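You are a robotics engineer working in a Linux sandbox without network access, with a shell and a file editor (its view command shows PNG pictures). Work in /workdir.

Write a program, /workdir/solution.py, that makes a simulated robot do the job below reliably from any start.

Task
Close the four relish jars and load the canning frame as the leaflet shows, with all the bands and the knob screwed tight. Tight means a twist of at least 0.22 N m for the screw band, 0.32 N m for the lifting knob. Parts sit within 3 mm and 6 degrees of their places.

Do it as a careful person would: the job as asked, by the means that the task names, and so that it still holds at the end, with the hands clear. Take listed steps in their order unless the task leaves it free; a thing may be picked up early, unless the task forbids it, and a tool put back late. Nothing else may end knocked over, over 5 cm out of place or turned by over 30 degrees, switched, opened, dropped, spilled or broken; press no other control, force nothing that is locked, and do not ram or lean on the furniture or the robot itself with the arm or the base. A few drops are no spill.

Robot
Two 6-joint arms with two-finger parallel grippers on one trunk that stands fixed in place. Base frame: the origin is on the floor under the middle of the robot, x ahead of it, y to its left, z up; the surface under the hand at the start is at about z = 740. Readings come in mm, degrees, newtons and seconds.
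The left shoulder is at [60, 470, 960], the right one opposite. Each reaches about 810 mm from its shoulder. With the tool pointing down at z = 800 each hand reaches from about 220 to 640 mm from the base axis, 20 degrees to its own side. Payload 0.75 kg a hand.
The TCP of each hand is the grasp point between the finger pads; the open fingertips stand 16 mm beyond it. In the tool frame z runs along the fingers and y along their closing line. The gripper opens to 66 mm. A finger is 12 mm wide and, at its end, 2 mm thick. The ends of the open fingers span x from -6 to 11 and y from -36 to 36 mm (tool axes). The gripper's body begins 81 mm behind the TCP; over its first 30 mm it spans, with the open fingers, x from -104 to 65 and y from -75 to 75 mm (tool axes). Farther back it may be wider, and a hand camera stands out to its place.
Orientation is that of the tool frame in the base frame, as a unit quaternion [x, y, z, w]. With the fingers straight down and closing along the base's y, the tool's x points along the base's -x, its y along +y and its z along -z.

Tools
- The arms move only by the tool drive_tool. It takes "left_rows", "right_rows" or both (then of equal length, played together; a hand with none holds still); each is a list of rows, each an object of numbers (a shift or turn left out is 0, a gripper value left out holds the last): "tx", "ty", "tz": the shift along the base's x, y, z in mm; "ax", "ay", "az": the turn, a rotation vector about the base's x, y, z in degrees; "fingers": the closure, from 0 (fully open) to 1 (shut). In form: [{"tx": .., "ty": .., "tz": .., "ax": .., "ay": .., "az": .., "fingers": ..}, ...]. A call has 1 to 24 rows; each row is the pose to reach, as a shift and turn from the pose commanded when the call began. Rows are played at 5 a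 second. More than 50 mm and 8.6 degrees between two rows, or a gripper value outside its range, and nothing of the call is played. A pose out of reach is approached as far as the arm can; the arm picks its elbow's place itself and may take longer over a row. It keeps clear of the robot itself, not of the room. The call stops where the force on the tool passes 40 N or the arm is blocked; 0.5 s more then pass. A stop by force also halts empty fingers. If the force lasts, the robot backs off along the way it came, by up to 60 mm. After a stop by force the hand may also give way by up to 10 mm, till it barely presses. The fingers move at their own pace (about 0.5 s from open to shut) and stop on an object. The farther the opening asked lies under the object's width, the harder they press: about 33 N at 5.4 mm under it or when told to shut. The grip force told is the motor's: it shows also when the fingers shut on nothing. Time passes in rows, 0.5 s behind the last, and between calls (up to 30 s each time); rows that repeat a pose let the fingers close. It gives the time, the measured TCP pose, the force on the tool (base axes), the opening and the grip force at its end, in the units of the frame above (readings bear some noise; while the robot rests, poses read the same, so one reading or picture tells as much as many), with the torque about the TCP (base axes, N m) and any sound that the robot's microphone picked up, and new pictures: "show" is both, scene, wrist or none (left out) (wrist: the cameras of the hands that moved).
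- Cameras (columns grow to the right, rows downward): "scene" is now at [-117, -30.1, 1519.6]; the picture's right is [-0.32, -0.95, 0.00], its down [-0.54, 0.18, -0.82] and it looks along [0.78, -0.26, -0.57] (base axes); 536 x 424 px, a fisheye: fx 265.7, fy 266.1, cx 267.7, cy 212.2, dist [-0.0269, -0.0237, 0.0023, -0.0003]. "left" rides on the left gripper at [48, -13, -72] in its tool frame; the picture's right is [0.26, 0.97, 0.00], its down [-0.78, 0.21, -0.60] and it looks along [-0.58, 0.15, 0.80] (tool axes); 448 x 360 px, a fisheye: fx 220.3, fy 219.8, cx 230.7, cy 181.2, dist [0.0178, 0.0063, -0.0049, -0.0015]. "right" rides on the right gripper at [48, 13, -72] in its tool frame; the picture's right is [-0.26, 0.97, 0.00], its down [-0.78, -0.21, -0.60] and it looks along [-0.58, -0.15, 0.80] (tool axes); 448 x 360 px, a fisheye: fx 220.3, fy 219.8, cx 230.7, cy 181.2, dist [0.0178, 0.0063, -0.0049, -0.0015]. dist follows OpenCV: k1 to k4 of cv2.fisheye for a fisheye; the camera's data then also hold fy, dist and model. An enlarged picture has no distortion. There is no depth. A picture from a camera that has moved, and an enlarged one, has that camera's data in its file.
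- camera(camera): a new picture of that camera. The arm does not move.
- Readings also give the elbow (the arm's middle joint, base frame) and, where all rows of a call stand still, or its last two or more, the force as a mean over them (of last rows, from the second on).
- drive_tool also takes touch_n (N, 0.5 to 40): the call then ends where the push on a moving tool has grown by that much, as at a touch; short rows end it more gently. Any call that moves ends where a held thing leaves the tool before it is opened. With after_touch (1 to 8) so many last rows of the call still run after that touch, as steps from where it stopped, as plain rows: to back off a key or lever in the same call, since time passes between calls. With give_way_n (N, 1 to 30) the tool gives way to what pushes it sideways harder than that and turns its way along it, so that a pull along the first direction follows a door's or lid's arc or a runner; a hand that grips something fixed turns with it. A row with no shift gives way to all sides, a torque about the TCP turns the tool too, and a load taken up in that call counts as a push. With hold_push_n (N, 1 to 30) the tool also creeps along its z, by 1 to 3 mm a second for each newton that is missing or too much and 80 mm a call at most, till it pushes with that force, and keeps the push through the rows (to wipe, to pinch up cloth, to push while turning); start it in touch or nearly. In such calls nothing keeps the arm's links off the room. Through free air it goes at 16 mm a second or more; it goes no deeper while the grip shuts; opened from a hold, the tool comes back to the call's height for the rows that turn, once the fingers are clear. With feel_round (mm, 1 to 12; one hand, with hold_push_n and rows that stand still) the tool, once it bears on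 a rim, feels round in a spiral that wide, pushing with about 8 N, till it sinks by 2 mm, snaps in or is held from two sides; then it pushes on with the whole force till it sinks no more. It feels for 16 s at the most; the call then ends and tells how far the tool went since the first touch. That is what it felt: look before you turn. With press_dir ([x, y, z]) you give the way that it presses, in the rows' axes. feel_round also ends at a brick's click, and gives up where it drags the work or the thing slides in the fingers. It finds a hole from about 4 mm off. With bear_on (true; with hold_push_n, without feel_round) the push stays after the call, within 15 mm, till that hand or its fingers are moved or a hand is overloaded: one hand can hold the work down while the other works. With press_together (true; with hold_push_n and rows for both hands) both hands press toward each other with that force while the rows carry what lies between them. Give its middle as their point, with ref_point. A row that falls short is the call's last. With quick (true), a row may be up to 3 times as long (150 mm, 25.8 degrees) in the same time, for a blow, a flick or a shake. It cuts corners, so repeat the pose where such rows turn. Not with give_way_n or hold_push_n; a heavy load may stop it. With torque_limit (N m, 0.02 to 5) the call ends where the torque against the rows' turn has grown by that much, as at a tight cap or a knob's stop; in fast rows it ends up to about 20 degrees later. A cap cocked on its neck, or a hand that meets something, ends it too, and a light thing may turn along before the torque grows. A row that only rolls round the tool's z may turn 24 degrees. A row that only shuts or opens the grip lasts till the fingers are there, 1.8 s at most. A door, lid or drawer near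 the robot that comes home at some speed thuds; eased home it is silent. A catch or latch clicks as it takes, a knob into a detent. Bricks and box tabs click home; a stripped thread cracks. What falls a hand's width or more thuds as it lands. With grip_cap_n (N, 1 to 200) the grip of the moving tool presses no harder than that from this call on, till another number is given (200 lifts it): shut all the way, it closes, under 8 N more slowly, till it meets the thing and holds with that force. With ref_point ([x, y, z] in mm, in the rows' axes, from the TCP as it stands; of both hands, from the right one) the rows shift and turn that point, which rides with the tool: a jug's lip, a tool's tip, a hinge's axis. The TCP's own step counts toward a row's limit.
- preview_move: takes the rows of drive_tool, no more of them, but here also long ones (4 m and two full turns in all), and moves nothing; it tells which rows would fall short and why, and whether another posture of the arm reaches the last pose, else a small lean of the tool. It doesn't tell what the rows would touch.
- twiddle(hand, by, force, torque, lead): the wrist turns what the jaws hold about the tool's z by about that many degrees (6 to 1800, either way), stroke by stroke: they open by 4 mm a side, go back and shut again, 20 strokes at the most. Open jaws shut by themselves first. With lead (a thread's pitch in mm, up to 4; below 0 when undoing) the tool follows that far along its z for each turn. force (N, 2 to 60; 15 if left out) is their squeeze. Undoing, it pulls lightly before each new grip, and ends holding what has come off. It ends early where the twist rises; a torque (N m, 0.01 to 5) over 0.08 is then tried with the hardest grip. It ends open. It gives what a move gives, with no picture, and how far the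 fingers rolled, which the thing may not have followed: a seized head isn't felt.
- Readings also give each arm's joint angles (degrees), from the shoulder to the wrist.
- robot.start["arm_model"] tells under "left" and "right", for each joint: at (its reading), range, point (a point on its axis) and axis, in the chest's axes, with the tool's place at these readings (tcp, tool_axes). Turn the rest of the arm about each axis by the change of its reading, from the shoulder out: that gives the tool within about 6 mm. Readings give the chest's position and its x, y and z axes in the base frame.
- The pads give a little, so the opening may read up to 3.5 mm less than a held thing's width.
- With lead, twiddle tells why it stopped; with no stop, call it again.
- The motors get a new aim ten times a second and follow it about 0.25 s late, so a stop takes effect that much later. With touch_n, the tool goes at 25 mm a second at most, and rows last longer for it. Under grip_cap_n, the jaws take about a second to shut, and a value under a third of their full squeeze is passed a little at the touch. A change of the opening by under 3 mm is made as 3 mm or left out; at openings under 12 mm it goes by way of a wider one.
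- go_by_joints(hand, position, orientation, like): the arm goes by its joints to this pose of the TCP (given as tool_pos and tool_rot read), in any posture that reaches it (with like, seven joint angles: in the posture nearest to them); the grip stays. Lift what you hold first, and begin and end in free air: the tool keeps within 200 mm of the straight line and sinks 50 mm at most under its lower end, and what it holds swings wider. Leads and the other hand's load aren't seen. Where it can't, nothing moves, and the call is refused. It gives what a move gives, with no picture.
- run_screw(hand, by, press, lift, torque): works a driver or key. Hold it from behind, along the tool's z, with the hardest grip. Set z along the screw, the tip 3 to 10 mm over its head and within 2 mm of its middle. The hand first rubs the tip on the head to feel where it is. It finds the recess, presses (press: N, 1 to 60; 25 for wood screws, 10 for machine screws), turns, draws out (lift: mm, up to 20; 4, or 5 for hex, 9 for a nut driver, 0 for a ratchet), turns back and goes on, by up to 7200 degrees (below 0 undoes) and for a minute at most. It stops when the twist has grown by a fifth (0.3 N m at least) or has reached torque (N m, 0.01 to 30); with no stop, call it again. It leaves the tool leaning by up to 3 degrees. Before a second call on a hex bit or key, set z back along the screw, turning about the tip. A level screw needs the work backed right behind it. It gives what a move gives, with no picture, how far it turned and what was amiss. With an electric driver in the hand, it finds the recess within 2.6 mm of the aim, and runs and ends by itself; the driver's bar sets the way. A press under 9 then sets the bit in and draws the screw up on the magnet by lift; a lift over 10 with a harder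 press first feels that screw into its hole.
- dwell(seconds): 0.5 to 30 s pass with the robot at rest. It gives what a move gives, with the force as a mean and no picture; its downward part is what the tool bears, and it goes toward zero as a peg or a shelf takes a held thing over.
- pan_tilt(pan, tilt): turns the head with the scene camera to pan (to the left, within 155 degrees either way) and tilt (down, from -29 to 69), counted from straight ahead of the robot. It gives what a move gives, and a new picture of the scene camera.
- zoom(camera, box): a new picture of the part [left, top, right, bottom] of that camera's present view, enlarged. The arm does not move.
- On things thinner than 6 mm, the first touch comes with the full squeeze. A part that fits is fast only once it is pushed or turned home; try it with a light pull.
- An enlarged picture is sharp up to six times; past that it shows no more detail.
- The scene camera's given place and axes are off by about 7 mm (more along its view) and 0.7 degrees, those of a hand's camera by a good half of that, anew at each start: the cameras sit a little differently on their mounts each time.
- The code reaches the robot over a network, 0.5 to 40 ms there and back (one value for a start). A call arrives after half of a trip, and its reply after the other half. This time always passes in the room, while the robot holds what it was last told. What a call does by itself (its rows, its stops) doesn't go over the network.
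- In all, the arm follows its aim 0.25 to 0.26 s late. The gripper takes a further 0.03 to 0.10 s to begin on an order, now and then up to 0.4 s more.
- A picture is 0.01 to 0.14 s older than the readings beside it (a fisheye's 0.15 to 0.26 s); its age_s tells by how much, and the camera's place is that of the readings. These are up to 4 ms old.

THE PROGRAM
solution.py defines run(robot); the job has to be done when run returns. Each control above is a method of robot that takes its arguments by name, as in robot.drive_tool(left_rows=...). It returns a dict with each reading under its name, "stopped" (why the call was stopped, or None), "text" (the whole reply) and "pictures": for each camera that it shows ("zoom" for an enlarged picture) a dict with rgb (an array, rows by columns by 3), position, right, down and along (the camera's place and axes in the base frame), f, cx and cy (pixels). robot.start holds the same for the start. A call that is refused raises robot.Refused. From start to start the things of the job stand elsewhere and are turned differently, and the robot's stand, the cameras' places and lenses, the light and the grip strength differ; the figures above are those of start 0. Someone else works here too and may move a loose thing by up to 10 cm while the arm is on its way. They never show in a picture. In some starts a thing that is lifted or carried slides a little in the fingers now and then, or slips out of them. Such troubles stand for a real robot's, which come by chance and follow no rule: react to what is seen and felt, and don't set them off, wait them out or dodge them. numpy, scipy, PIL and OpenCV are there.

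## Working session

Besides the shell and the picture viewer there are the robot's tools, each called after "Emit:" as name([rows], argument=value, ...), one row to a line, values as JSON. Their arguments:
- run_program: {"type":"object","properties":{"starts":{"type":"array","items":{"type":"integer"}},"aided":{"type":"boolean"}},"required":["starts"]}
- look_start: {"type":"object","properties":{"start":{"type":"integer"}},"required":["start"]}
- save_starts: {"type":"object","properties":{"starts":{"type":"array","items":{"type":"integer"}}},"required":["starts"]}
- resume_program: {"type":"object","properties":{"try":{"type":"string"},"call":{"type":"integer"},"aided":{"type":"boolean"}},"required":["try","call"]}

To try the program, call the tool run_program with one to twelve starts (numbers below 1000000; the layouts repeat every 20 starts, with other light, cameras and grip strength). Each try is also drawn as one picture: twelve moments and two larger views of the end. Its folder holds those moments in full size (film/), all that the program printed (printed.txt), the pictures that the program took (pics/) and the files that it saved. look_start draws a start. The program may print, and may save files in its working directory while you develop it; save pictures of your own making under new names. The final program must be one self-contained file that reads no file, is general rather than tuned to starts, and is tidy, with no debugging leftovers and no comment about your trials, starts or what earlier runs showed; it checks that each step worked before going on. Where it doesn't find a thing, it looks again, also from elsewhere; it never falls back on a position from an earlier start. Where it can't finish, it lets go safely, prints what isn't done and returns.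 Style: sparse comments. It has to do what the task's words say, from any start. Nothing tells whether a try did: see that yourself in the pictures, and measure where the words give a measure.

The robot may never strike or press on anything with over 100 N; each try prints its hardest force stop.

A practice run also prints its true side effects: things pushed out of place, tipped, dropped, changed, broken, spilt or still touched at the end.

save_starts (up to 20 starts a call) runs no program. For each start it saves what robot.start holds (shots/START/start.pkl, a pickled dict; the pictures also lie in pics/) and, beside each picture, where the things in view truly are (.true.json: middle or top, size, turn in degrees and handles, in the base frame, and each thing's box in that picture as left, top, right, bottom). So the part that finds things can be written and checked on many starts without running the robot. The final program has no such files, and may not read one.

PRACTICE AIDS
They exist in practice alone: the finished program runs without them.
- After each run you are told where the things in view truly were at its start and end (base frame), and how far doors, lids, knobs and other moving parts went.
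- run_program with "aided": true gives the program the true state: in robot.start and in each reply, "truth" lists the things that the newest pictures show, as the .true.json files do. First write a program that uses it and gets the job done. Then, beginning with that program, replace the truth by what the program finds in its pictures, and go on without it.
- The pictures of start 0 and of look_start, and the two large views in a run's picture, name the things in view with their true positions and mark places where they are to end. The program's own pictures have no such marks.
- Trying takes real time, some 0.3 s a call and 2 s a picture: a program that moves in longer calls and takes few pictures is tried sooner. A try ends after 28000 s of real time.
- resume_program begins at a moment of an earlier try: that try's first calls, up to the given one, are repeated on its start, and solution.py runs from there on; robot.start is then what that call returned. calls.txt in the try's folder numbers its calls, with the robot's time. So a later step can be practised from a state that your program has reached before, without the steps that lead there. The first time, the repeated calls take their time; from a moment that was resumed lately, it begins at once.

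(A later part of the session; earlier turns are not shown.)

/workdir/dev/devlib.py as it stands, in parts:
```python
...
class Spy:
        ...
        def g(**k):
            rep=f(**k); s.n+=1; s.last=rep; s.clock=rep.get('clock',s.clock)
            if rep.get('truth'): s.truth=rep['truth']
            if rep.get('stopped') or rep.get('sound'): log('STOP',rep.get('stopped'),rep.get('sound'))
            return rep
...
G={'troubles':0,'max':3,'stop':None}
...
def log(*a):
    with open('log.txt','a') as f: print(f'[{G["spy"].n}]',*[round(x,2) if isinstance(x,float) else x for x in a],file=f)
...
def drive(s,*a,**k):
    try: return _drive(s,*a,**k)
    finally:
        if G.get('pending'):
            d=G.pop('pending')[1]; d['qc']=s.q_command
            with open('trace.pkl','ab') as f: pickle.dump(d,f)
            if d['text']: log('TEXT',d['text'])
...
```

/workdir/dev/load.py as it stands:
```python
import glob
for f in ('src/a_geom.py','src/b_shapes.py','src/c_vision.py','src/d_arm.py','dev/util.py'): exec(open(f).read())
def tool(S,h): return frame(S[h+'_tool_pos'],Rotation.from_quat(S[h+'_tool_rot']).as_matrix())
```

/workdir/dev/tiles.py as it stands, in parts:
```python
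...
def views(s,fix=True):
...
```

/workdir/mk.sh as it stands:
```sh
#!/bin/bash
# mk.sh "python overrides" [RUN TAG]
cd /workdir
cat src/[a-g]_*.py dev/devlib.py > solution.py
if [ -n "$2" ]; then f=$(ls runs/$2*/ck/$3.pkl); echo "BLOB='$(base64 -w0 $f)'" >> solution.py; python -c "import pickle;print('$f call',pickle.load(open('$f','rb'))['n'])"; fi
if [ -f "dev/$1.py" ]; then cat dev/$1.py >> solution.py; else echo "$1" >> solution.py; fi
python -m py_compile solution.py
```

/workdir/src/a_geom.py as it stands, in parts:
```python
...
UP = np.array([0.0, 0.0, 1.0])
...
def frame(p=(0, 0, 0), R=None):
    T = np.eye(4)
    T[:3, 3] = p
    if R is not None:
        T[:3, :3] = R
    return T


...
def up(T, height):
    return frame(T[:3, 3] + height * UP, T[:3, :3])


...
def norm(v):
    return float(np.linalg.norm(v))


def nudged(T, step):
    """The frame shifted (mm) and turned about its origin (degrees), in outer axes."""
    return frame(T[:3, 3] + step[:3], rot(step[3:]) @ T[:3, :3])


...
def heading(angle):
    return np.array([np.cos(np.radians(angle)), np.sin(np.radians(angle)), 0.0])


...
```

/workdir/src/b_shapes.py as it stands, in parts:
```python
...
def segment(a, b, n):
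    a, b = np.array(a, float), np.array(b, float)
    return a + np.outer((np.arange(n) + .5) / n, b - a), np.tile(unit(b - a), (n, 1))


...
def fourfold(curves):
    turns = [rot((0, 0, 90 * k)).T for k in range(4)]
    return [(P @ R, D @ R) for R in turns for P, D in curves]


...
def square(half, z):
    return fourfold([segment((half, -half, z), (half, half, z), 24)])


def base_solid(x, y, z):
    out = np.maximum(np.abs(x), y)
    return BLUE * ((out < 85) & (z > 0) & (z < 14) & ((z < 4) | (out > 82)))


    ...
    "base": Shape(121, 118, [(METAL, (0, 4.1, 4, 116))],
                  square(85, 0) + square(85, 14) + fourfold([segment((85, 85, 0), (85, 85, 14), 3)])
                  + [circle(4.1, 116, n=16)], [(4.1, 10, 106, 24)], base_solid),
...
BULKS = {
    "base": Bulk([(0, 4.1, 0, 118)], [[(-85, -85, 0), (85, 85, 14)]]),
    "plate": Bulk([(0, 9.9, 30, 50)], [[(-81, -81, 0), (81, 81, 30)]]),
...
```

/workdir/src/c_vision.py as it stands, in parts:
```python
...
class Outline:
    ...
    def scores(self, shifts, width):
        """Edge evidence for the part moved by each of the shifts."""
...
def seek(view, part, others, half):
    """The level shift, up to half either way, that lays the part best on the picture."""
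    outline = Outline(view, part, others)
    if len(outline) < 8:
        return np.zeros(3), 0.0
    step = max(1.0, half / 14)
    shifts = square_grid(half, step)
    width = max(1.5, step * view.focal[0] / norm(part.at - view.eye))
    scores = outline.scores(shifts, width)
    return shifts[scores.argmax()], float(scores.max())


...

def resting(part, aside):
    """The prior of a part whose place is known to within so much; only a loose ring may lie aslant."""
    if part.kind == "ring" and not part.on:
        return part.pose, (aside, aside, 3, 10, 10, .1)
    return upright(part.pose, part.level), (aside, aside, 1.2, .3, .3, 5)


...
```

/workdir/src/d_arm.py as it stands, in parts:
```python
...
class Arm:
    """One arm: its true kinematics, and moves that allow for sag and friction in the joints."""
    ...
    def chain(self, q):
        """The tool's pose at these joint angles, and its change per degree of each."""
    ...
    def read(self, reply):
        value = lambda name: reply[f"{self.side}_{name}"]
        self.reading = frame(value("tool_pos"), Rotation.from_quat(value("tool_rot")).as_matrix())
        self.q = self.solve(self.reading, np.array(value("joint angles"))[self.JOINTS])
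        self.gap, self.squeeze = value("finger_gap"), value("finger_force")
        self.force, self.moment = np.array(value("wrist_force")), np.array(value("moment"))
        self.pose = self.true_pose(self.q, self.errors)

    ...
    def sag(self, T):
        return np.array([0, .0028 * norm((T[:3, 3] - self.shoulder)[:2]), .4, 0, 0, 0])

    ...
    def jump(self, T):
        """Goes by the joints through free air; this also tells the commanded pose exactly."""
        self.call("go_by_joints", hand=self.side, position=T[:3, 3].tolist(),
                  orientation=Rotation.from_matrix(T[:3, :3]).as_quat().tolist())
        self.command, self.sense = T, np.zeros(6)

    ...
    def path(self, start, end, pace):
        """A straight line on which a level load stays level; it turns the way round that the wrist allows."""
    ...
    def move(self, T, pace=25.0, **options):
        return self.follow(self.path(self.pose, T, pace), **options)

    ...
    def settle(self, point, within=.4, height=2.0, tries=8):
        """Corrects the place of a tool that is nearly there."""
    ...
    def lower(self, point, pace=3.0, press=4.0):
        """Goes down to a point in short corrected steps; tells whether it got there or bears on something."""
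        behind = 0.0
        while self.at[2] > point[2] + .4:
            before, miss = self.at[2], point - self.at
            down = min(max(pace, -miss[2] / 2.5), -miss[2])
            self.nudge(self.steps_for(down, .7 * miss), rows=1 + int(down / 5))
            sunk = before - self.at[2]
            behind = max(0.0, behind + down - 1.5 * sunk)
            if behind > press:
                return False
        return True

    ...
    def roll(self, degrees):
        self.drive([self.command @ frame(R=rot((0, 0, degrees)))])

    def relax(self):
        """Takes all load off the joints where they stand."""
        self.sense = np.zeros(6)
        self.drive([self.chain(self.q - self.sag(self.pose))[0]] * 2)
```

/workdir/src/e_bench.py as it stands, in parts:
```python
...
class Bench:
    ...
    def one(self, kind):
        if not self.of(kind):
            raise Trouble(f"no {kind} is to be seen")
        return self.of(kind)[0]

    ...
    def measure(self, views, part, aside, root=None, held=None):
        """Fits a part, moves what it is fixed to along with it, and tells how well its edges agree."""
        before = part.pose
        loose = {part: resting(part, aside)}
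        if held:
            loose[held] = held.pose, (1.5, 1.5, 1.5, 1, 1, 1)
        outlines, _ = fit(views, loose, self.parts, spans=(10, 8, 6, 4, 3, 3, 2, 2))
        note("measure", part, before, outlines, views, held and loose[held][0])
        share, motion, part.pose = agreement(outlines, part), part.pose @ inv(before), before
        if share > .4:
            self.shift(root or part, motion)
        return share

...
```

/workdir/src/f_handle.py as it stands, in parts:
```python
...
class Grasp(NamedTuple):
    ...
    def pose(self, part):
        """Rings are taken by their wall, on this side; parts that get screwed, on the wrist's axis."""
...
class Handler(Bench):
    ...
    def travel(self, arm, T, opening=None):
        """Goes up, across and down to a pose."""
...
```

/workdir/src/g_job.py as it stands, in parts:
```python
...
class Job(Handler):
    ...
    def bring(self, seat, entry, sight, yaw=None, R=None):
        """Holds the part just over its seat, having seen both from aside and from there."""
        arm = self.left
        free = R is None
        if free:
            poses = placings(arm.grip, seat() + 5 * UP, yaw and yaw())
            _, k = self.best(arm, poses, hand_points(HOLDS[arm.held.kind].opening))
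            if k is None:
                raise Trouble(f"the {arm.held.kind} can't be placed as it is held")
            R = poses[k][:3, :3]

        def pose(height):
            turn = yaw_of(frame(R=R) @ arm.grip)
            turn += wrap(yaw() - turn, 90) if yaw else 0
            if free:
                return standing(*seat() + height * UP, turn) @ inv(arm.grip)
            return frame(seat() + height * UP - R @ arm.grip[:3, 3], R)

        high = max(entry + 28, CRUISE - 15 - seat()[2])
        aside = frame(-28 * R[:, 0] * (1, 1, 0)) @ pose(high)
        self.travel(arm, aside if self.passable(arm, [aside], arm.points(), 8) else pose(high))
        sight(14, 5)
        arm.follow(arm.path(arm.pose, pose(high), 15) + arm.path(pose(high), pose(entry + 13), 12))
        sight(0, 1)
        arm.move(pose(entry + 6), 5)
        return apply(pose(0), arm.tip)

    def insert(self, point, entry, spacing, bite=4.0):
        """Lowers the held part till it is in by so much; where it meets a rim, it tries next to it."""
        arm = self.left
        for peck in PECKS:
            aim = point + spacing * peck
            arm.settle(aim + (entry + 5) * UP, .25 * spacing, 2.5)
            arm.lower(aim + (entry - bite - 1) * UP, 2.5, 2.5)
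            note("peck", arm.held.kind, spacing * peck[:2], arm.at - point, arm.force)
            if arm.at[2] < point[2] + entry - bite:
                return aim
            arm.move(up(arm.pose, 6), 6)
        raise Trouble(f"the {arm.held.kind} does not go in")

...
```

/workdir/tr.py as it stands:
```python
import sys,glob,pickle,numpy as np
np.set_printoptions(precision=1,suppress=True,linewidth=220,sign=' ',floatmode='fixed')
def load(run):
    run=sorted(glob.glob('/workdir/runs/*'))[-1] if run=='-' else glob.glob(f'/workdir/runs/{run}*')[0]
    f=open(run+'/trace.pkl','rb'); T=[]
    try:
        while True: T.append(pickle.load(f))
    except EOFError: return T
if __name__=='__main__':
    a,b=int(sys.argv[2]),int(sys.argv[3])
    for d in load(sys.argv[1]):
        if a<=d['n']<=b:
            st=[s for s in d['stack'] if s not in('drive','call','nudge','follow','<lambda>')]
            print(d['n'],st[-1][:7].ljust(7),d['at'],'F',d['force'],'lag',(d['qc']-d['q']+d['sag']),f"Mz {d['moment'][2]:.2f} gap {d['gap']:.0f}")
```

Emit:
resume_program(try="041_start2", call=47)

```text
start 2: the program ran to its end; ended at 141 s after 50 calls; force stops 0; side effects: none; picture: runs/044_start2/film.png
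truly, at the start (base frame, mm): canning frame base middle [556.0, -20.0, 799.0], turned -95.0 degrees; jar spacer plate middle [578.0, 177.0, 765.0], turned -83.0 degrees; corn relish jar middle [726.0, 340.0, 778.0], turned 140.0 degrees; sealing ring middle [430.0, 224.0, 742.0], turned -100.0 degrees; jar lid middle [406.0, -493.0, 746.0], turned -99.0 degrees; corn relish jar middle [494.0, 443.0, 778.0], turned 149.0 degrees; sealing ring middle [425.0, 87.0, 750.0], turned -90.0 degrees; jar lid middle [526.0, -505.0, 746.0], turned 17.0 degrees; corn relish jar middle [603.0, 322.0, 778.0], turned -8.0 degrees; sealing ring middle [425.0, 9.0, 750.0], turned -90.0 degrees; jar lid middle [439.0, -377.0, 746.0], turned 67.0 degrees; corn relish jar middle [417.0, 334.0, 778.0], turned -170.0 degrees; sealing ring middle [423.0, -65.0, 750.0], turned -84.0 degrees; jar lid middle [490.0, -254.0, 746.0], turned 4.0 degrees; hold-down cross middle [630.0, -230.0, 749.0], turned -90.0 degrees; screw band middle [403.0, -171.0, 749.0], turned -19.0 degrees
truly, at the end (base frame, mm): canning frame base middle [556.0, -20.0, 799.0], turned -95.0 degrees; jar spacer plate middle [578.0, 177.0, 765.0], turned -83.0 degrees; corn relish jar middle [726.0, 340.0, 778.0], turned 140.0 degrees; jar lid middle [406.0, -493.0, 746.0], turned -99.0 degrees; corn relish jar middle [494.0, 443.0, 778.0], turned 149.0 degrees; jar lid middle [526.0, -505.0, 746.0], turned 17.0 degrees; corn relish jar middle [603.0, 322.0, 778.0], turned -8.0 degrees; jar lid middle [439.0, -377.0, 746.0], turned 67.0 degrees; corn relish jar middle [417.0, 334.0, 778.0], turned -170.0 degrees; jar lid middle [490.0, -254.0, 746.0], turned 4.0 degrees; hold-down cross middle [630.0, -230.0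, 749.0], turned -90.0 degrees; screw band middle [403.0, -171.0, 749.0], turned -19.0 degrees; screw band middle [583.0, -341.0, 749.0], turned -93.0 degrees; screw band middle [682.0, -349.0, 749.0], turned -107.0 degrees; screw band middle [681.0, -440.0, 749.0], turned -159.0 degrees; lifting knob middle [507.0, -189.0, 752.0], turned -8.0 degrees
clock: 141.4
left_tool_pos: [562.5, 173.3, 856.4]
left_tool_rot: [0.886, 0.343, 0.276, -0.145]
left_wrist_force: [1.5, -1.4, 0.7]
left_moment: [0.05, 0.08, 0.06]
left_finger_gap: 40.0
left_finger_force: 0.0
left_joint angles: [42.3, 55.3, 0.0, 47.1, -36.9, 80.7, -88.3]
left_elbow: [268.1, 281.0, 108
last None real 26
```

```bash
cd /workdir && cat runs/044*/log.txt | sed 's/  */ /g'
```

```text
[51] roll [ 0.00 -0.00 0.00 -0.00 -0.00 -0.15] [ 0.16 0.15 0.56 0.05 -0.11 -0.02] [-0.00 0.10 -0.20] [-0.30 -0.10 1.80] 0.03 108.7
[52] roll [ 0.00 -0.00 0.00 -0.00 -0.00 -0.30] [ 0.16 0.15 0.66 0.05 -0.11 -0.02] [-0.00 0.10 -0.50] [-0.60 0.10 1.90] 0.01 109.4
[53] roll [ 0.00 -0.00 0.00 -0.00 -0.00 -0.45] [ 0.16 0.45 0.56 0.05 -0.11 -0.22] [-0.50 0.40 -3.10] [-5.30 4.30 0.10] -0.02 110.1
[54] roll [ 0.00 -0.00 0.00 -0.00 -0.00 -0.60] [ 0.16 0.45 0.56 0.05 -0.11 -0.22] [-0.40 0.40 -3.10] [-5.20 5.20 -0.50] 0.00 110.8
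[55] roll [ 0.00 -0.00 0.00 -0.00 -0.00 -0.75] [ 0.16 0.45 0.56 0.15 -0.21 -0.62] [-0.20 0.20 -3.40] [-0.30 -0.90 0.40] -0.00 111.5
[56] roll [ 0.00 -0.00 0.00 -0.00 -0.00 -0.90] [ 0.16 0.45 0.56 0.15 -0.21 -0.62] [-0.10 0.30 -3.60] [ 0.40 -0.60 -0.40] 0.03 112.2
[57] roll [ 0.00 -0.00 0.00 -0.00 -0.00 -1.05] [ 0.16 0.45 0.56 0.15 -0.21 -0.62] [-0.20 0.50 -3.80] [ 0.00 -0.10 0.90] -0.01 112.9
[58] roll [ 0.00 -0.00 0.00 -0.00 -0.00 -1.20] [ 0.06 0.55 0.56 0.15 -0.21 -0.82] [-0.00 0.80 -4.00] [-5.40 3.70 1.10] 0.02 113.6
[59] roll [ 0.00 -0.00 0.00 -0.00 -0.00 -1.35] [ 0.06 0.55 0.46 0.35 -0.11 -1.22] [-0.20 0.90 -3.80] [-4.10 1.90 -0.50] -0.01 114.5
[60] roll [ 0.00 -0.00 0.00 -0.00 -0.00 -1.50] [ 0.06 0.55 0.46 0.35 -0.11 -1.22] [-0.20 1.00 -4.00] [ 0.10 -0.20 1.30] -0.00 115.2
[61] roll [ 0.00 -0.00 0.00 -0.00 -0.00 -1.65] [ 0.06 0.55 0.46 0.35 -0.11 -1.22] [-0.10 1.00 -4.10] [ 0.30 -0.30 1.00] 0.03 115.9
[62] roll [ 0.00 -0.00 0.00 -0.00 -0.00 -1.80] [ 0.06 0.55 0.86 0.05 -0.31 -1.22] [ 0.20 2.20 -5.00] [-1.00 0.00 0.50] -0.00 116.7
[63] roll [ 0.00 -0.00 0.00 -0.00 -0.00 -1.95] [ 0.06 0.55 0.86 -0.05 -0.31 -1.32] [ 0.20 2.20 -5.10] [-0.10 0.90 0.50] -0.04 117.4
[64] roll [ 0.00 -0.00 0.00 -0.00 -0.00 -2.10] [ 0.06 0.55 0.36 0.15 -0.11 -2.12] [ 0.70 1.20 -3.60] [-4.80 4.70 0.20] 0.01 118.1
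[65] jump1 [ 0.00 0.30 0.00 -0.00 -0.00 -2.10] [ 0.06 0.55 0.66 0.15 -0.41 -2.02] [ 0.60 0.90 -4.60] [ 1.70 -1.40 1.90] 0.00 118.8
[66] jump1 [ 0.00 0.60 0.00 -0.00 -0.00 -2.10] [ 0.06 0.95 0.66 0.15 -0.31 -2.02] [ 0.20 1.50 -8.20] [-3.50 2.80 1.00] -0.03 119.5
[67] jump1 [ 0.00 0.90 0.00 -0.00 -0.00 -2.10] [ 0.06 1.25 0.66 0.15 -0.31 -2.02] [ -0.30 1.80 -11.40] [-2.80 2.70 1.10] -0.04 120.2
[68] jump1 [ 0.00 1.20 0.00 -0.00 -0.00 -2.10] [ 0.06 1.55 0.66 0.15 -0.31 -2.02] [ -0.70 2.40 -14.20] [-4.40 3.40 0.50] -0.03 120.9
[69] jump4 [ 0.00 1.20 0.00 -0.00 0.15 -2.10] [ 0.06 1.55 0.66 0.15 -0.31 -2.02] [ -0.70 2.50 -14.30] [-1.80 2.10 0.50] -0.02 121.6
[70] jump4 [ 0.00 1.20 0.00 -0.00 0.30 -2.10] [ 0.06 1.85 0.46 0.15 0.39 -2.02] [ -2.40 3.80 -16.20] [-6.50 5.00 -0.40] -0.02 122.3
[71] jump4 [ 0.00 1.20 0.00 -0.00 0.45 -2.10] [ 0.06 1.85 0.36 0.15 0.39 -2.02] [ -2.40 3.80 -16.30] [-3.80 4.10 0.60] 0.02 123.0
[72] jump4 [ 0.00 1.20 0.00 -0.00 0.60 -2.10] [ 0.06 1.85 0.36 0.15 0.39 -2.02] [ -2.40 3.80 -16.40] [-0.90 0.60 1.40] -0.01 123.8
[73] jump4 [ 0.00 1.20 0.00 -0.00 0.75 -2.10] [ 0.06 1.85 0.66 0.15 0.39 -1.92] [ -2.80 5.10 -17.70] [ 2.90 -2.00 0.40] -0.03 124.5
[74] jump4 [ 0.00 1.20 0.00 -0.00 0.90 -2.10] [ 0.06 1.85 0.66 0.25 0.59 -2.22] [ -3.70 5.10 -18.00] [-1.60 1.70 0.10] 0.01 125.2
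[75] jump4 [ 0.00 1.20 0.00 -0.00 1.05 -2.10] [-0.04 1.85 0.66 0.25 0.79 -2.02] [ -4.20 5.60 -18.00] [-1.60 1.10 0.20] 0.01 125.9
[76] jump4 [ 0.00 1.20 0.00 -0.00 1.20 -2.10] [-0.04 1.85 0.66 0.25 0.79 -2.02] [ -4.20 5.60 -18.10] [-1.90 1.70 0.70] 0.01 126.6
[77] jump4 [ 0.00 1.20 0.00 -0.00 1.35 -2.10] [-0.04 1.85 0.66 0.25 0.79 -1.92] [ -4.30 5.70 -18.30] [ 2.40 -2.20 0.10] -0.02 127.3
[78] jump4 [ 0.00 1.20 0.00 -0.00 1.50 -2.10] [-0.04 1.85 0.66 0.25 0.79 -1.92] [ -4.40 5.80 -18.50] [ 1.70 -2.60 0.30] 0.02 128.0
[79] jump2 [ 0.00 1.20 0.20 -0.00 1.50 -2.10] [-0.04 2.15 -0.14 0.25 1.89 -2.12] [ -5.40 7.20 -16.40] [-4.40 5.00 0.00] -0.01 128.7
[80] jump2 [ 0.00 1.20 0.40 -0.00 1.50 -2.10] [-0.04 2.15 -0.04 0.25 1.89 -2.12] [ -5.60 7.40 -16.70] [ 1.40 -0.90 1.80] 0.01 129.4
[81] jump2 [ 0.00 1.20 0.60 -0.00 1.50 -2.10] [-0.04 2.15 0.56 0.25 1.59 -1.92] [ -6.60 8.30 -19.80] [ 2.80 -2.20 0.30] 0.02 130.1
[82] jump2 [ 0.00 1.20 0.81 -0.00 1.50 -2.10] [-0.04 2.05 1.06 0.35 1.39 -2.22] [ -7.70 8.70 -22.20] [ 1.70 -2.60 -0.20] 0.02 130.8
[83] jump2 [ 0.00 1.20 1.01 -0.00 1.50 -2.10] [-0.04 2.15 1.46 0.35 1.29 -2.02] [ -8.30 9.50 -24.20] [ 0.40 -0.70 -0.20] 0.00 131.5
[84] jump2 [ 0.00 1.20 1.21 -0.00 1.50 -2.10] [-0.04 2.05 1.76 0.25 1.19 -2.02] [ -9.70 10.30 -25.60] [ 1.40 -0.50 0.60] 0.01 132.2
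[85] jump4 [ 0.00 1.20 1.21 -0.00 1.35 -2.10] [-0.04 2.15 1.76 0.25 1.19 -2.02] [ -9.70 10.30 -25.70] [-0.80 1.00 0.70] -0.03 132.9
[86] jump4 [ 0.00 1.20 1.21 -0.00 1.20 -2.10] [-0.04 2.15 1.46 0.25 1.39 -2.02] [ -8.70 10.10 -24.60] [-5.20 4.90 -0.20] -0.02 133.6
[87] jump4 [ 0.00 1.20 1.21 -0.00 1.05 -2.10] [-0.04 2.15 1.06 0.25 1.49 -2.12] [ -7.90 9.00 -22.40] [-5.10 5.00 0.50] 0.02 134.3
[88] jump4 [ 0.00 1.20 1.21 -0.00 0.90 -2.10] [-0.04 2.15 1.26 0.25 1.09 -2.12] [ -7.30 8.90 -23.60] [-0.40 0.40 -0.20] 0.02 135.0
[89] jump4 [ 0.00 1.20 1.21 -0.00 0.75 -2.10] [-0.04 2.15 1.26 0.25 1.09 -2.22] [ -7.30 8.90 -23.70] [-1.90 1.70 0.50] -0.03 135.7
[90] jump4 [ 0.00 1.20 1.21 -0.00 0.60 -2.10] [-0.04 2.15 1.26 0.25 1.09 -2.22] [ -7.30 8.90 -23.70] [-4.30 2.90 0.60] 0.00 136.4
[91] jump4 [ 0.00 1.20 1.21 -0.00 0.45 -2.10] [-0.04 2.15 1.86 0.15 0.09 -2.02] [ -6.70 7.90 -27.10] [ 2.10 -3.50 0.80] 0.01 137.2
[92] jump4 [ 0.00 1.20 1.21 -0.00 0.30 -2.10] [-0.04 2.15 1.86 0.15 0.09 -2.02] [ -6.70 7.90 -27.20] [ 0.40 -0.40 0.70] -0.01 137.9
[93] jump0 [ 0.10 1.20 1.21 -0.00 0.30 -2.10] [-0.04 2.15 1.86 0.15 0.09 -2.02] [ -6.70 7.90 -27.20] [-3.20 3.00 -0.20] 0.01 138.6
[94] jump0 [ 0.20 1.20 1.21 -0.00 0.30 -2.10] [ 0.06 2.15 1.56 0.15 0.29 -2.02] [ -6.20 7.30 -25.60] [-3.10 4.40 -0.10] 0.00 139.3
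[95] jump0 [ 0.30 1.20 1.21 -0.00 0.29 -2.10] [ 0.16 2.15 1.56 0.15 0.29 -2.02] [ -6.70 6.50 -25.60] [-3.90 2.70 0.60] 0.00 140.0
[96] jump0 [ 0.40 1.20 1.21 -0.00 0.29 -2.10] [ 0.26 2.15 1.46 0.15 0.39 -2.02] [ -7.20 5.70 -25.30] [-4.30 4.20 -0.20] 0.06 140.7
[97] jump0 [ 0.50 1.20 1.21 -0.00 0.29 -2.10] [ 0.26 2.15 1.56 0.25 0.29 -2.02] [ -7.20 5.30 -25.60] [ 1.50 -1.40 0.70] 0.00 141.4
[97] CHECKPOINT end clock 141.4 real 26
```

```bash
cd /workdir && cat > tmp/an2.py <<'EOF'
exec(open('dev/load.py').read())
sys.path.insert(0,"/workdir")
from tr import load
class R: pass
r=R(); r.start=pickle.load(open('shots/2/start.pkl','rb')); A=Arm(r,'left')
np.set_printoptions(precision=3,suppress=True,linewidth=220,sign=' ',floatmode='fixed')
def rec(d): return d
for run in ('044','043'):
  T=load(run); prev=None
  for k,d in enumerate(T[1:-1]):
    C=T[k+2]['command']   # command recorded before the next call's update
    Q=Rotation.from_matrix(C[:3,:3]).as_quat()
    print(d['n'],C[:3,3].round(2),Q,Rotation.from_matrix(C[:3,:3]).as_euler('xyz',degrees=True).round(2),'F',d['force'].round(1),'raw',d['raw'][[1,2,4,5]].round(1))
    if k>19: break
EOF
python tmp/an2.py | sed 's/  */ /g; s/\(\.[0-9]\)00/\1/g'
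```

```text
50 [ 571.650 169.140 886.960] [ 0.875 0.368 0.294 -0.111] [178.440 -36.6 46.140] F [ 0.1 -0.7 1.6] raw [ 53.3 46.1 80.3 -86.3]
51 [ 571.650 169.140 886.960] [ 0.876 0.367 0.294 -0.112] [178.550 -36.6 45.950] F [-0.3 -0.1 1.8] raw [ 53.3 46.1 80.3 -86.3]
52 [ 571.650 169.140 886.960] [ 0.876 0.366 0.294 -0.112] [178.670 -36.610 45.770] F [-0.6 0.1 1.9] raw [ 53.3 46.2 80.3 -86.3]
53 [ 571.650 169.140 886.960] [ 0.877 0.365 0.293 -0.112] [178.780 -36.610 45.580] F [-5.3 4.3 0.1] raw [ 53.6 46.1 80.3 -86.5]
54 [ 571.650 169.140 886.960] [ 0.877 0.363 0.293 -0.113] [178.890 -36.610 45.390] F [-5.2 5.2 -0.5] raw [ 53.6 46.1 80.3 -86.5]
55 [ 571.650 169.140 886.960] [ 0.877 0.362 0.293 -0.113] [179.0 -36.620 45.210] F [-0.3 -0.9 0.4] raw [ 53.6 46.1 80.2 -86.9]
56 [ 571.650 169.140 886.960] [ 0.878 0.361 0.293 -0.113] [179.110 -36.620 45.020] F [ 0.4 -0.6 -0.4] raw [ 53.6 46.1 80.2 -86.9]
57 [ 571.650 169.140 886.960] [ 0.878 0.360 0.293 -0.114] [179.220 -36.620 44.830] F [ 0.0 -0.1 0.9] raw [ 53.6 46.1 80.2 -86.9]
58 [ 571.650 169.140 886.960] [ 0.879 0.359 0.293 -0.114] [179.330 -36.620 44.650] F [-5.4 3.7 1.1] raw [ 53.7 46.1 80.2 -87.1]
59 [ 571.650 169.140 886.960] [ 0.879 0.358 0.293 -0.115] [179.450 -36.620 44.460] F [-4.1 1.9 -0.5] raw [ 53.7 46.0 80.3 -87.5]
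60 [ 571.650 169.140 886.960] [ 0.880 0.357 0.292 -0.115] [179.560 -36.630 44.270] F [ 0.1 -0.2 1.3] raw [ 53.7 46.0 80.3 -87.5]
61 [ 571.650 169.140 886.960] [ 0.880 0.355 0.292 -0.115] [179.670 -36.630 44.080] F [ 0.3 -0.3 1.0] raw [ 53.7 46.0 80.3 -87.5]
62 [ 571.650 169.140 886.960] [ 0.881 0.354 0.292 -0.116] [179.780 -36.630 43.9] F [-1.0 0.0 0.5] raw [ 53.7 46.4 80.1 -87.5]
63 [ 571.650 169.140 886.960] [ 0.881 0.353 0.292 -0.116] [179.890 -36.630 43.710] F [-0.1 0.9 0.5] raw [ 53.7 46.4 80.1 -87.6]
50 [ 571.9 168.770 856.920] [ 0.876 0.367 0.294 -0.111] [178.450 -36.570 46.020] F [ 0.8 -1.5 1.7] raw [ 55.0 48.4 76.9 -83.9]
51 [ 571.9 168.770 856.920] [ 0.876 0.367 0.294 -0.111] [178.450 -36.570 46.020] F [ 0.4 -0.9 1.9] raw [ 55.0 48.5 76.9 -83.9]
52 [ 571.9 168.770 856.920] [ 0.876 0.367 0.294 -0.111] [178.450 -36.570 46.020] F [ 0.2 -0.7 1.7] raw [ 55.0 48.5 76.9 -83.9]
53 [ 571.9 168.770 856.920] [ 0.876 0.367 0.294 -0.111] [178.450 -36.570 46.020] F [ 0.5 -0.6 1.4] raw [ 55.0 48.5 76.9 -83.9]
54 [ 571.490 169.140 853.870] [ 0.876 0.367 0.293 -0.113] [178.820 -36.560 45.8] F [-2.4 1.7 0.2] raw [ 55.7 48.4 77.1 -83.8]
55 [ 571.070 169.520 850.830] [ 0.876 0.366 0.292 -0.115] [179.190 -36.550 45.580] F [-1.6 0.6 1.4] raw [ 55.8 48.4 77.1 -83.6]
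56 [ 570.640 169.910 847.790] [ 0.877 0.365 0.291 -0.118] [179.570 -36.530 45.360] F [-5.0 5.4 0.4] raw [ 56.4 48.3 77.0 -83.7]
57 [ 570.2 170.310 844.750] [ 0.877 0.364 0.290 -0.120] [179.940 -36.520 45.140] F [-3.0 1.1 1.6] raw [ 56.5 48.4 76.9 -83.5]
58 [ 569.740 170.720 841.720] [ 0.877 0.364 0.288 -0.122] [-179.690 -36.5 44.910] F [-5.1 4.2 0.5] raw [ 57.1 48.1 77.2 -83.8]
59 [ 569.280 171.140 838.690] [ 0.878 0.363 0.287 -0.124] [-179.320 -36.490 44.690] F [-2.8 1.9 1.6] raw [ 57.1 48.1 77.2 -83.8]
60 [ 568.8 171.570 835.660] [ 0.878 0.362 0.286 -0.127] [-178.940 -36.470 44.470] F [-2.0 2.2 0.7] raw [ 57.4 48.1 77.1 -83.8]
61 [ 568.310 172.010 832.640] [ 0.878 0.361 0.285 -0.129] [-178.570 -36.450 44.250] F [-1.4 1.6 1.2] raw [ 57.7 48.2 77.0 -83.7]
62 [ 567.970 172.410 832.680] [ 0.878 0.362 0.285 -0.130] [-178.420 -36.470 44.250] F [-1.9 2.0 1.2] raw [ 57.8 48.2 77.0 -83.7]
63 [ 567.640 172.8 832.730] [ 0.878 0.362 0.285 -0.131] [-178.270 -36.480 44.250] F [ 2.0 -0.5 0.6] raw [ 57.8 48.2 77.0 -83.7]
64 [ 567.3 173.2 832.780] [ 0.878 0.362 0.284 -0.132] [-178.120 -36.5 44.250] F [-4.6 3.2 1.4] raw [ 58.0 48.2 77.4 -83.8]
65 [ 566.960 173.6 832.820] [ 0.878 0.363 0.284 -0.134] [-177.970 -36.510 44.250] F [ 2.4 -1.2 1.2] raw [ 58.0 48.3 77.4 -83.8]
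66 [ 566.630 173.990 832.870] [ 0.877 0.363 0.284 -0.135] [-177.820 -36.530 44.250] F [-1.0 0.0 0.4] raw [ 58.0 48.3 77.4 -83.8]
67 [ 566.290 174.390 832.920] [ 0.877 0.363 0.283 -0.136] [-177.680 -36.550 44.250] F [-5.8 4.2 0.6] raw [ 58.4 47.5 78.3 -84.0]
68 [ 565.670 174.950 831.910] [ 0.877 0.363 0.282 -0.137] [-177.430 -36.530 44.1] F [ 1.0 -1.5 0.7] raw [ 58.4 47.5 78.4 -84.0]
69 [ 565.040 175.510 830.910] [ 0.877 0.362 0.282 -0.139] [-177.180 -36.520 43.950] F [ 1.2 -1.6 0.9] raw [ 58.4 47.9 78.1 -83.8]
70 [ 564.420 176.070 829.910] [ 0.878 0.362 0.281 -0.140] [-176.930 -36.510 43.8] F [ 0.9 -1.4 -0.1] raw [ 58.4 48.2 78.0 -83.8]
```

```bash
cd /workdir && cat > dev/x1.py <<'EOF'
np.set_printoptions(precision=1,suppress=True,linewidth=220,sign=' ',floatmode='fixed')
def go(job):
    arm,plate=job.left,job.one('plate'); g=Grasp(45,35,180)
    job.travel(arm,up(g.pose(plate),110),40)
    arm.move(up(g.pose(plate),90),12)
    arm.relax()
    raw=lambda: np.array(G['spy'].last['left_joint angles'])[arm.JOINTS]
    q0=raw(); out=[]
    def show(): out.append(f"{arm.force@heading(-30):.0f}"+(''.join(f' q{j}{v:+.1f}' for j,v in enumerate(raw()-G['q']) if abs(v)>.05))); G['q']=raw()
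    def flush(t): log(t,' | '.join(out)); out.clear()
    G['q']=raw()
    for k in range(8): arm.drive([arm.command]); show()
    flush('still')
    for k in range(12): arm.roll(.15*(-1)**k); show()
    flush('alt roll .15')
    for k in range(12): arm.roll(.01); show()
    flush('roll .01')
    for k in range(24): arm.roll(.1); show()
    flush('roll .1')
    for k in range(24): arm.roll(-.1); show()
    flush('roll -.1')
    for k in range(20): arm.drive([frame(.15*heading(60))@arm.command]); show()
    flush('tang .15')
    for k in range(24): arm.drive([nudged(arm.command,np.r_[0,0,0,.08*heading(60)])]); show()
    flush('tilt .08')
    for k in range(24): arm.drive([nudged(arm.command,np.r_[0,0,0,-.08*heading(60)])]); show()
    flush('tilt -.08')
EOF
./mk.sh x1 041_start2 begun
```

```text
runs/041_start2/ck/begun.pkl call 47
```

Emit:
resume_program(try="041_start2", call=47)

```text
start 2: the program ran to its end; ended at 214 s after 152 calls; force stops 0; side effects: none; picture: runs/045_start2/film.png
truly, at the start (base frame, mm): canning frame base middle [556.0, -20.0, 799.0], turned -95.0 degrees; jar spacer plate middle [578.0, 177.0, 765.0], turned -83.0 degrees; corn relish jar middle [726.0, 340.0, 778.0], turned 140.0 degrees; sealing ring middle [430.0, 224.0, 742.0], turned -100.0 degrees; jar lid middle [406.0, -493.0, 746.0], turned -99.0 degrees; corn relish jar middle [494.0, 443.0, 778.0], turned 149.0 degrees; sealing ring middle [425.0, 87.0, 750.0], turned -90.0 degrees; jar lid middle [526.0, -505.0, 746.0], turned 17.0 degrees; corn relish jar middle [603.0, 322.0, 778.0], turned -8.0 degrees; sealing ring middle [425.0, 9.0, 750.0], turned -90.0 degrees; jar lid middle [439.0, -377.0, 746.0], turned 67.0 degrees;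 corn relish jar middle [417.0, 334.0, 778.0], turned -170.0 degrees; sealing ring middle [423.0, -65.0, 750.0], turned -84.0 degrees; jar lid middle [490.0, -254.0, 746.0], turned 4.0 degrees; hold-down cross middle [630.0, -230.0, 749.0], turned -90.0 degrees; screw band middle [403.0, -171.0, 749.0], turned -19.0 degrees
truly, at the end (base frame, mm): canning frame base middle [556.0, -20.0, 799.0], turned -95.0 degrees; jar spacer plate middle [578.0, 177.0, 765.0], turned -83.0 degrees; jar lid middle [406.0, -493.0, 746.0], turned -99.0 degrees; corn relish jar middle [494.0, 443.0, 778.0], turned 149.0 degrees; jar lid middle [526.0, -505.0, 746.0], turned 17.0 degrees; corn relish jar middle [603.0, 322.0, 778.0], turned -8.0 degrees; jar lid middle [439.0, -377.0, 746.0], turned 67.0 degrees; corn relish jar middle [417.0, 334.0, 778.0], turned -170.0 degrees; jar lid middle [490.0, -254.0, 746.0], turned 4.0 degrees; hold-down cross middle [630.0, -230.0, 749.0], turned -90.0 degrees; screw band middle [403.0, -171.0, 749.0], turned -19.0 degrees; screw band middle [583.0, -341.0, 749.0], turned -93.0 degrees; screw band middle [682.0, -349.0, 749.0], turned -107.0 degrees; screw band middle [681.0, -440.0, 749.0], turned -159.0 degrees; lifting knob middle [507.0, -189.0, 752.0], turned -8.0 degrees; canning leaflet middle [754.0, -30.0, 891.0], turned -90.0 degrees
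last None real 70
```

```bash
cd /workdir && cat runs/045*/log.txt | sed 's/  */ /g'
```

```text
[59] still -0 | -0 | -0 | -1 | 0 q1-0.1 q2-0.1 | -1 | -0 | -1
[71] alt roll .15 -0 | -0 | 6 q2+0.1 q5+0.1 | 5 | -5 q2-0.3 q4+0.1 q5-0.1 | -1 | -1 | -0 | -1 | 4 | -1 | -0
[83] roll .01 4 q4-0.1 | 3 | 3 | 2 | 6 q2+0.3 q4-0.1 | 5 q1-0.1 q3+0.1 | 4 | 4 q2+0.1 | 4 | -4 q2-0.1 | 0 | 1
[107] roll .1 -4 | 3 q5-0.2 | 4 | 4 q2+0.1 | 5 | 3 q4-0.1 q5-0.1 | 6 q2+0.3 q4-0.1 | 1 q5-0.1 | -2 q5-0.6 | -2 q1-0.1 | -3 q2-0.1 | -3 | -2 | 4 q5-0.3 | 2 q3-0.1 | 4 | 2 q2+0.1 | 3 q5-0.3 | -0 q5-0.1 | 4 | 5 q4-0.1 q5-0.1 | 4 | 2 q5-0.1 | 4 q1-0.1
[131] roll -.1 3 q2+0.1 | 3 | 4 | 2 | 3 | 2 | 4 q2+0.3 q4-0.2 q5+0.2 | 3 q5+0.2 | 3 | 4 q4-0.1 q5+0.1 | 1 | 2 | -3 | -1 q5+0.4 | -2 q1-0.1 q2-0.1 | -2 | -0 | 6 q2+0.2 q5+0.3 | 5 q4-0.1 | 5 q2+0.4 q4-0.1 q5+0.7 | -1 | 1 | -1 | -1
[151] tang .15 -1 q2-0.1 | -4 q2-0.2 | -4 | -4 | -4 q2-0.1 q5-0.1 | -5 q2-0.1 q4+0.1 | -5 | -3 | 2 q5+0.1 | 2 q1-0.1 | -6 q1+0.1 q2-0.2 q4+0.1 q5-0.2 | -4 q2-0.1 | -2 | 2 q0-0.1 q1-0.1 | 1 | 0 | 0 | 1 | 1 | 1
[175] tilt .08 2 | 2 q2+0.1 | 2 | 2 | -2 q0-0.1 q5-0.1 | -5 q2-0.6 q3+0.3 q4+0.3 q5-0.5 | -7 q2-0.3 q4+0.4 q5-0.1 | -7 q0-0.1 q1+0.1 q2-0.5 q4+0.6 | -7 | -6 | -5 q2-0.1 | -6 | -7 q5-0.1 | -1 | -8 q2-0.5 q3+0.2 q4+0.6 q5-0.5 | -7 q1+0.1 | -6 | -8 q2-0.4 q4+0.1 q5-0.1 | -8 q1+0.2 q2-0.4 q4+0.6 q5-0.4 | -8 q1+0.1 | -7 q1+0.1 q2-0.3 q4+0.2 q5-0.1 | -7 q1+0.4 q2-0.6 q4+0.1 q5-0.2 | -1 | -7 q3+0.2 q4+0.1 q5-0.2
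[199] tilt -.08 -7 q2-0.1 | -1 | 0 q1+0.1 | -1 | -6 | -6 | -2 q2+0.7 q4-0.8 q5+0.5 | -7 q2-0.1 q4+0.2 q5-0.1 | 3 q2+0.2 | 4 q2+0.1 q4-0.3 q5+0.2 | 2 | 2 q2+0.1 | 3 | 2 | 6 q2+1.0 q3-0.4 q4-0.9 q5+0.7 | 4 | 3 | 3 q2+0.1 | 3 q1-0.1 q5+0.1 | 3 | 7 q2+0.9 q4-0.6 q5+0.4 | 7 q2+0.1 q4-0.1 | 7 | 6 q2+0.1
[199] CHECKPOINT end clock 214.3 real 70
```

```bash
cd /workdir && cat > ed.py <<'EOF'
import glob
def sub(f,a,b,n=1):
    f=glob.glob(f'/workdir/src/{f}_*.py')[0] if len(f)==1 else f
    s=open(f).read(); assert a in s,(f,a); open(f,'w').write(s.replace(a,b,n))
def between(f,a,b,new):
    f=glob.glob(f'/workdir/src/{f}_*.py')[0] if len(f)==1 else f
    s=open(f).read(); i=s.index(a); j=s.index(b,i+1) if b else len(s); open(f,'w').write(s[:i]+new+s[j:])
EOF
python - <<'EOF'
from ed import *
sub('d','''            if behind > press:
''','''            if behind > press and self.force[2] > 4.5 or behind > 18:
''')
sub('d','''        self.sense = np.zeros(6)
        self.drive([self.chain(self.q - self.sag(self.pose))[0]] * 2)''','''        self.jump(self.chain(self.q - self.sag(self.pose))[0])''')
sub('c','''    scores = outline.scores(shifts, width)
    return shifts''','''    scores = outline.scores(shifts, width) - .07 * np.linalg.norm(shifts, axis=1) / half
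    return shifts''')
sub('c','def resting(part, aside):','def resting(part, aside, rise):')
sub('c','(aside, aside, 1.2, .3, .3, 5)','(aside, aside, rise, rise / 4, rise / 4, 5)')
sub('e','resting(part, aside)}','resting(part, aside, .1 if views[0].owner is self.head else 1.2)}')
sub('b','(z < 14) &','(z < 15.5) &')
sub('b','square(85, 14) + fourfold([segment((85, 85, 0), (85, 85, 14), 3)])','square(85, 15.5) + fourfold([segment((85, 85, 0), (85, 85, 15.5), 3)])')
sub('b','(85, 85, 14)]]','(85, 85, 15.5)]]')
sub('g','''            arm.settle(aim + (entry + 5) * UP, .25 * spacing, 2.5)''','''            arm.settle(aim + (entry + 6) * UP, .35 * spacing, 4.5, 5)''')
sub('g','''            arm.move(up(arm.pose, 6), 6)''','''            arm.move(up(arm.pose, 11), 6)''')
sub('g','arm.move(pose(entry + 6), 5)','arm.move(pose(entry + 9), 5)')
EOF
./mk.sh "G['stop']='jar4'; G['max']=1"
```

```text
(no output)
```

Emit:
run_program(starts=[2,7,11], aided=true)

```text
start 2: the program ran to its end; ended at 389 s after 301 calls; force stops 0; side effects: none; picture: runs/046_start2/film.png
truly, at the start (base frame, mm): canning frame base middle [556.0, -20.0, 799.0], turned -95.0 degrees; jar spacer plate middle [578.0, 177.0, 765.0], turned -83.0 degrees; corn relish jar middle [726.0, 340.0, 778.0], turned 140.0 degrees; sealing ring middle [430.0, 224.0, 742.0], turned -100.0 degrees; jar lid middle [406.0, -493.0, 746.0], turned -99.0 degrees; corn relish jar middle [494.0, 443.0, 778.0], turned 149.0 degrees; sealing ring middle [425.0, 87.0, 750.0], turned -90.0 degrees; jar lid middle [526.0, -505.0, 746.0], turned 17.0 degrees; corn relish jar middle [603.0, 322.0, 778.0], turned -8.0 degrees; sealing ring middle [425.0, 9.0, 750.0], turned -90.0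 degrees; jar lid middle [439.0, -377.0, 746.0], turned 67.0 degrees; corn relish jar middle [417.0, 334.0, 778.0], turned -170.0 degrees; sealing ring middle [423.0, -65.0, 750.0], turned -84.0 degrees; jar lid middle [490.0, -254.0, 746.0], turned 4.0 degrees; hold-down cross middle [630.0, -230.0, 749.0], turned -90.0 degrees; screw band middle [403.0, -171.0, 749.0], turned -19.0 degrees
truly, at the end (base frame, mm): canning frame base middle [517.0, 337.0, 799.0], turned -97.0 degrees; jar spacer plate middle [517.0, 337.0, 771.0], turned 173.0 degrees; corn relish jar middle [553.0, 290.0, 784.0], turned 145.0 degrees; sealing ring middle [430.0, 224.0, 742.0], turned -100.0 degrees; jar lid middle [406.0, -493.0, 746.0], turned -99.0 degrees; corn relish jar middle [562.0, 372.0, 784.0], turned 147.0 degrees; sealing ring middle [425.0, 87.0, 750.0], turned -90.0 degrees; jar lid middle [526.0, -505.0, 746.0], turned 17.0 degrees; corn relish jar middle [471.0, 300.0, 784.0], turned 11.0 degrees; sealing ring middle [425.0, 9.0, 750.0], turned -90.0 degrees; jar lid middle [439.0, -377.0, 746.0], turned 67.0 degrees; corn relish jar middle [482.0, 383.0, 784.0], turned 178.0 degrees; sealing ring middle [423.0, -65.0, 750.0], turned -84.0 degrees; jar lid middle [490.0, -254.0, 746.0], turned 4.0 degrees; hold-down cross middle [630.0, -230.0, 749.0], turned -90.0 degrees; screw band middle [403.0, -171.0, 749.0], turned -19.0 degrees
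last jar4 real 410

start 7: the program ran to its end; ended at 320 s after 248 calls; force stops 0; side effects: none; picture: runs/046_start7/film.png
truly, at the start (base frame, mm): canning frame base middle [582.0, 68.0, 799.0], turned -109.0 degrees; jar spacer plate middle [612.0, 299.0, 765.0], turned -87.0 degrees; corn relish jar middle [737.0, 431.0, 778.0], turned -175.0 degrees; sealing ring middle [439.0, 318.0, 742.0], turned -87.0 degrees; jar lid middle [395.0, -87.0, 746.0], turned 64.0 degrees; corn relish jar middle [437.0, 517.0, 778.0], turned 26.0 degrees; sealing ring middle [447.0, 227.0, 748.0], turned -88.0 degrees; jar lid middle [492.0, -294.0, 746.0], turned 84.0 degrees; corn relish jar middle [442.0, 405.0, 778.0], turned 39.0 degrees; sealing ring middle [408.0, 110.0, 749.0], turned -87.0 degrees; jar lid middle [420.0, -264.0, 746.0], turned -74.0 degrees; corn relish jar middle [679.0, 532.0, 778.0], turned -92.0 degrees; sealing ring middle [403.0, 6.0, 746.0], turned -95.0 degrees; jar lid middle [443.0, -389.0, 746.0], turned -91.0 degrees; hold-down cross middle [628.0, -132.0, 749.0], turned -85.0 degrees; screw band middle [723.0, -309.0, 749.0], turned 158.0 degrees
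truly, at the end (base frame, mm): canning frame base middle [540.0, 430.0, 799.0], turned -114.0 degrees; jar spacer plate middle [540.0, 429.0, 771.0], turned -114.0 degrees; corn relish jar middle [737.0, 431.0, 778.0], turned -175.0 degrees; sealing ring middle [439.0, 318.0, 742.0], turned -87.0 degrees; jar lid middle [395.0, -87.0, 746.0], turned 64.0 degrees; corn relish jar middle [518.0, 485.0, 784.0], turned 0.0 degrees; sealing ring middle [447.0, 227.0, 748.0], turned -88.0 degrees; jar lid middle [492.0, -294.0, 746.0], turned 84.0 degrees; corn relish jar middle [487.0, 409.0, 784.0], turned 43.0 degrees; sealing ring middle [408.0, 110.0, 749.0], turned -87.0 degrees; jar lid middle [420.0, -264.0, 746.0], turned -74.0 degrees; corn relish jar middle [606.0, 567.0, 778.0], turned -88.0 degrees; sealing ring middle [403.0, 6.0, 746.0], turned -95.0 degrees; jar lid middle [443.0, -389.0, 746.0], turned -91.0 degrees; hold-down cross middle [628.0, -132.0, 749.0], turned -85.0 degrees; screw band middle [723.0, -309.0, 749.0], turned 158.0 degrees
248 trouble stopped in row 5 (left hand): the held thing left the tool; the commanded pose is now the measured one
last jar2 real 347

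start 11: the program ran to its end; ended at 108 s after 51 calls; force stops 0; side effects: none; picture: runs/046_start11/film.png
truly, at the start (base frame, mm): canning frame base middle [497.0, -33.0, 799.0], turned -91.0 degrees; jar spacer plate middle [494.0, 204.0, 765.0], turned -98.0 degrees; corn relish jar middle [599.0, 361.0, 778.0], turned 7.0 degrees; sealing ring middle [346.0, 191.0, 746.0], turned -85.0 degrees; jar lid middle [351.0, -257.0, 746.0], turned 1.0 degrees; corn relish jar middle [512.0, 387.0, 778.0], turned 40.0 degrees; sealing ring middle [305.0, 79.0, 748.0], turned -85.0 degrees; jar lid middle [308.0, -166.0, 746.0], turned 59.0 degrees; corn relish jar middle [349.0, 320.0, 778.0], turned 98.0 degrees; sealing ring middle [325.0, 2.0, 750.0], turned -92.0 degrees; jar lid middle [326.0, -511.0, 746.0], turned -37.0 degrees; corn relish jar middle [372.0, 407.0, 778.0], turned -90.0 degrees; sealing ring middle [302.0, -81.0, 747.0], turned -92.0 degrees; jar lid middle [540.0, -452.0, 746.0], turned -59.0 degrees; hold-down cross middle [530.0, -230.0, 749.0], turned -90.0 degrees; screw band middle [309.0, -384.0, 749.0], turned 157.0 degrees
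truly, at the end (base frame, mm): canning frame base middle [497.0, -33.0, 799.0], turned -91.0 degrees; jar spacer plate middle [489.0, 205.0, 765.0], turned -98.0 degrees; corn relish jar middle [599.0, 361.0, 778.0], turned 7.0 degrees; sealing ring middle [346.0, 191.0, 746.0], turned -85.0 degrees; jar lid middle [351.0, -257.0, 746.0], turned 1.0 degrees; corn relish jar middle [512.0, 387.0, 778.0], turned 40.0 degrees; sealing ring middle [305.0, 79.0, 748.0], turned -85.0 degrees; jar lid middle [308.0, -166.0, 746.0], turned 59.0 degrees; corn relish jar middle [349.0, 320.0, 778.0], turned 98.0 degrees; jar lid middle [326.0, -511.0, 746.0], turned -37.0 degrees; corn relish jar middle [372.0, 407.0, 778.0], turned -90.0 degrees; sealing ring middle [302.0, -81.0, 747.0], turned -92.0 degrees; jar lid middle [540.0, -452.0, 746.0], turned -59.0 degrees; hold-down cross middle [530.0, -230.0, 749.0], turned -90.0 degrees; screw band middle [309.0, -384.0, 749.0], turned 157.0 degrees; screw band middle [501.0, -360.0, 749.0], turned 159.0 degrees
51 trouble the base is not where it was
last begun real 139
```

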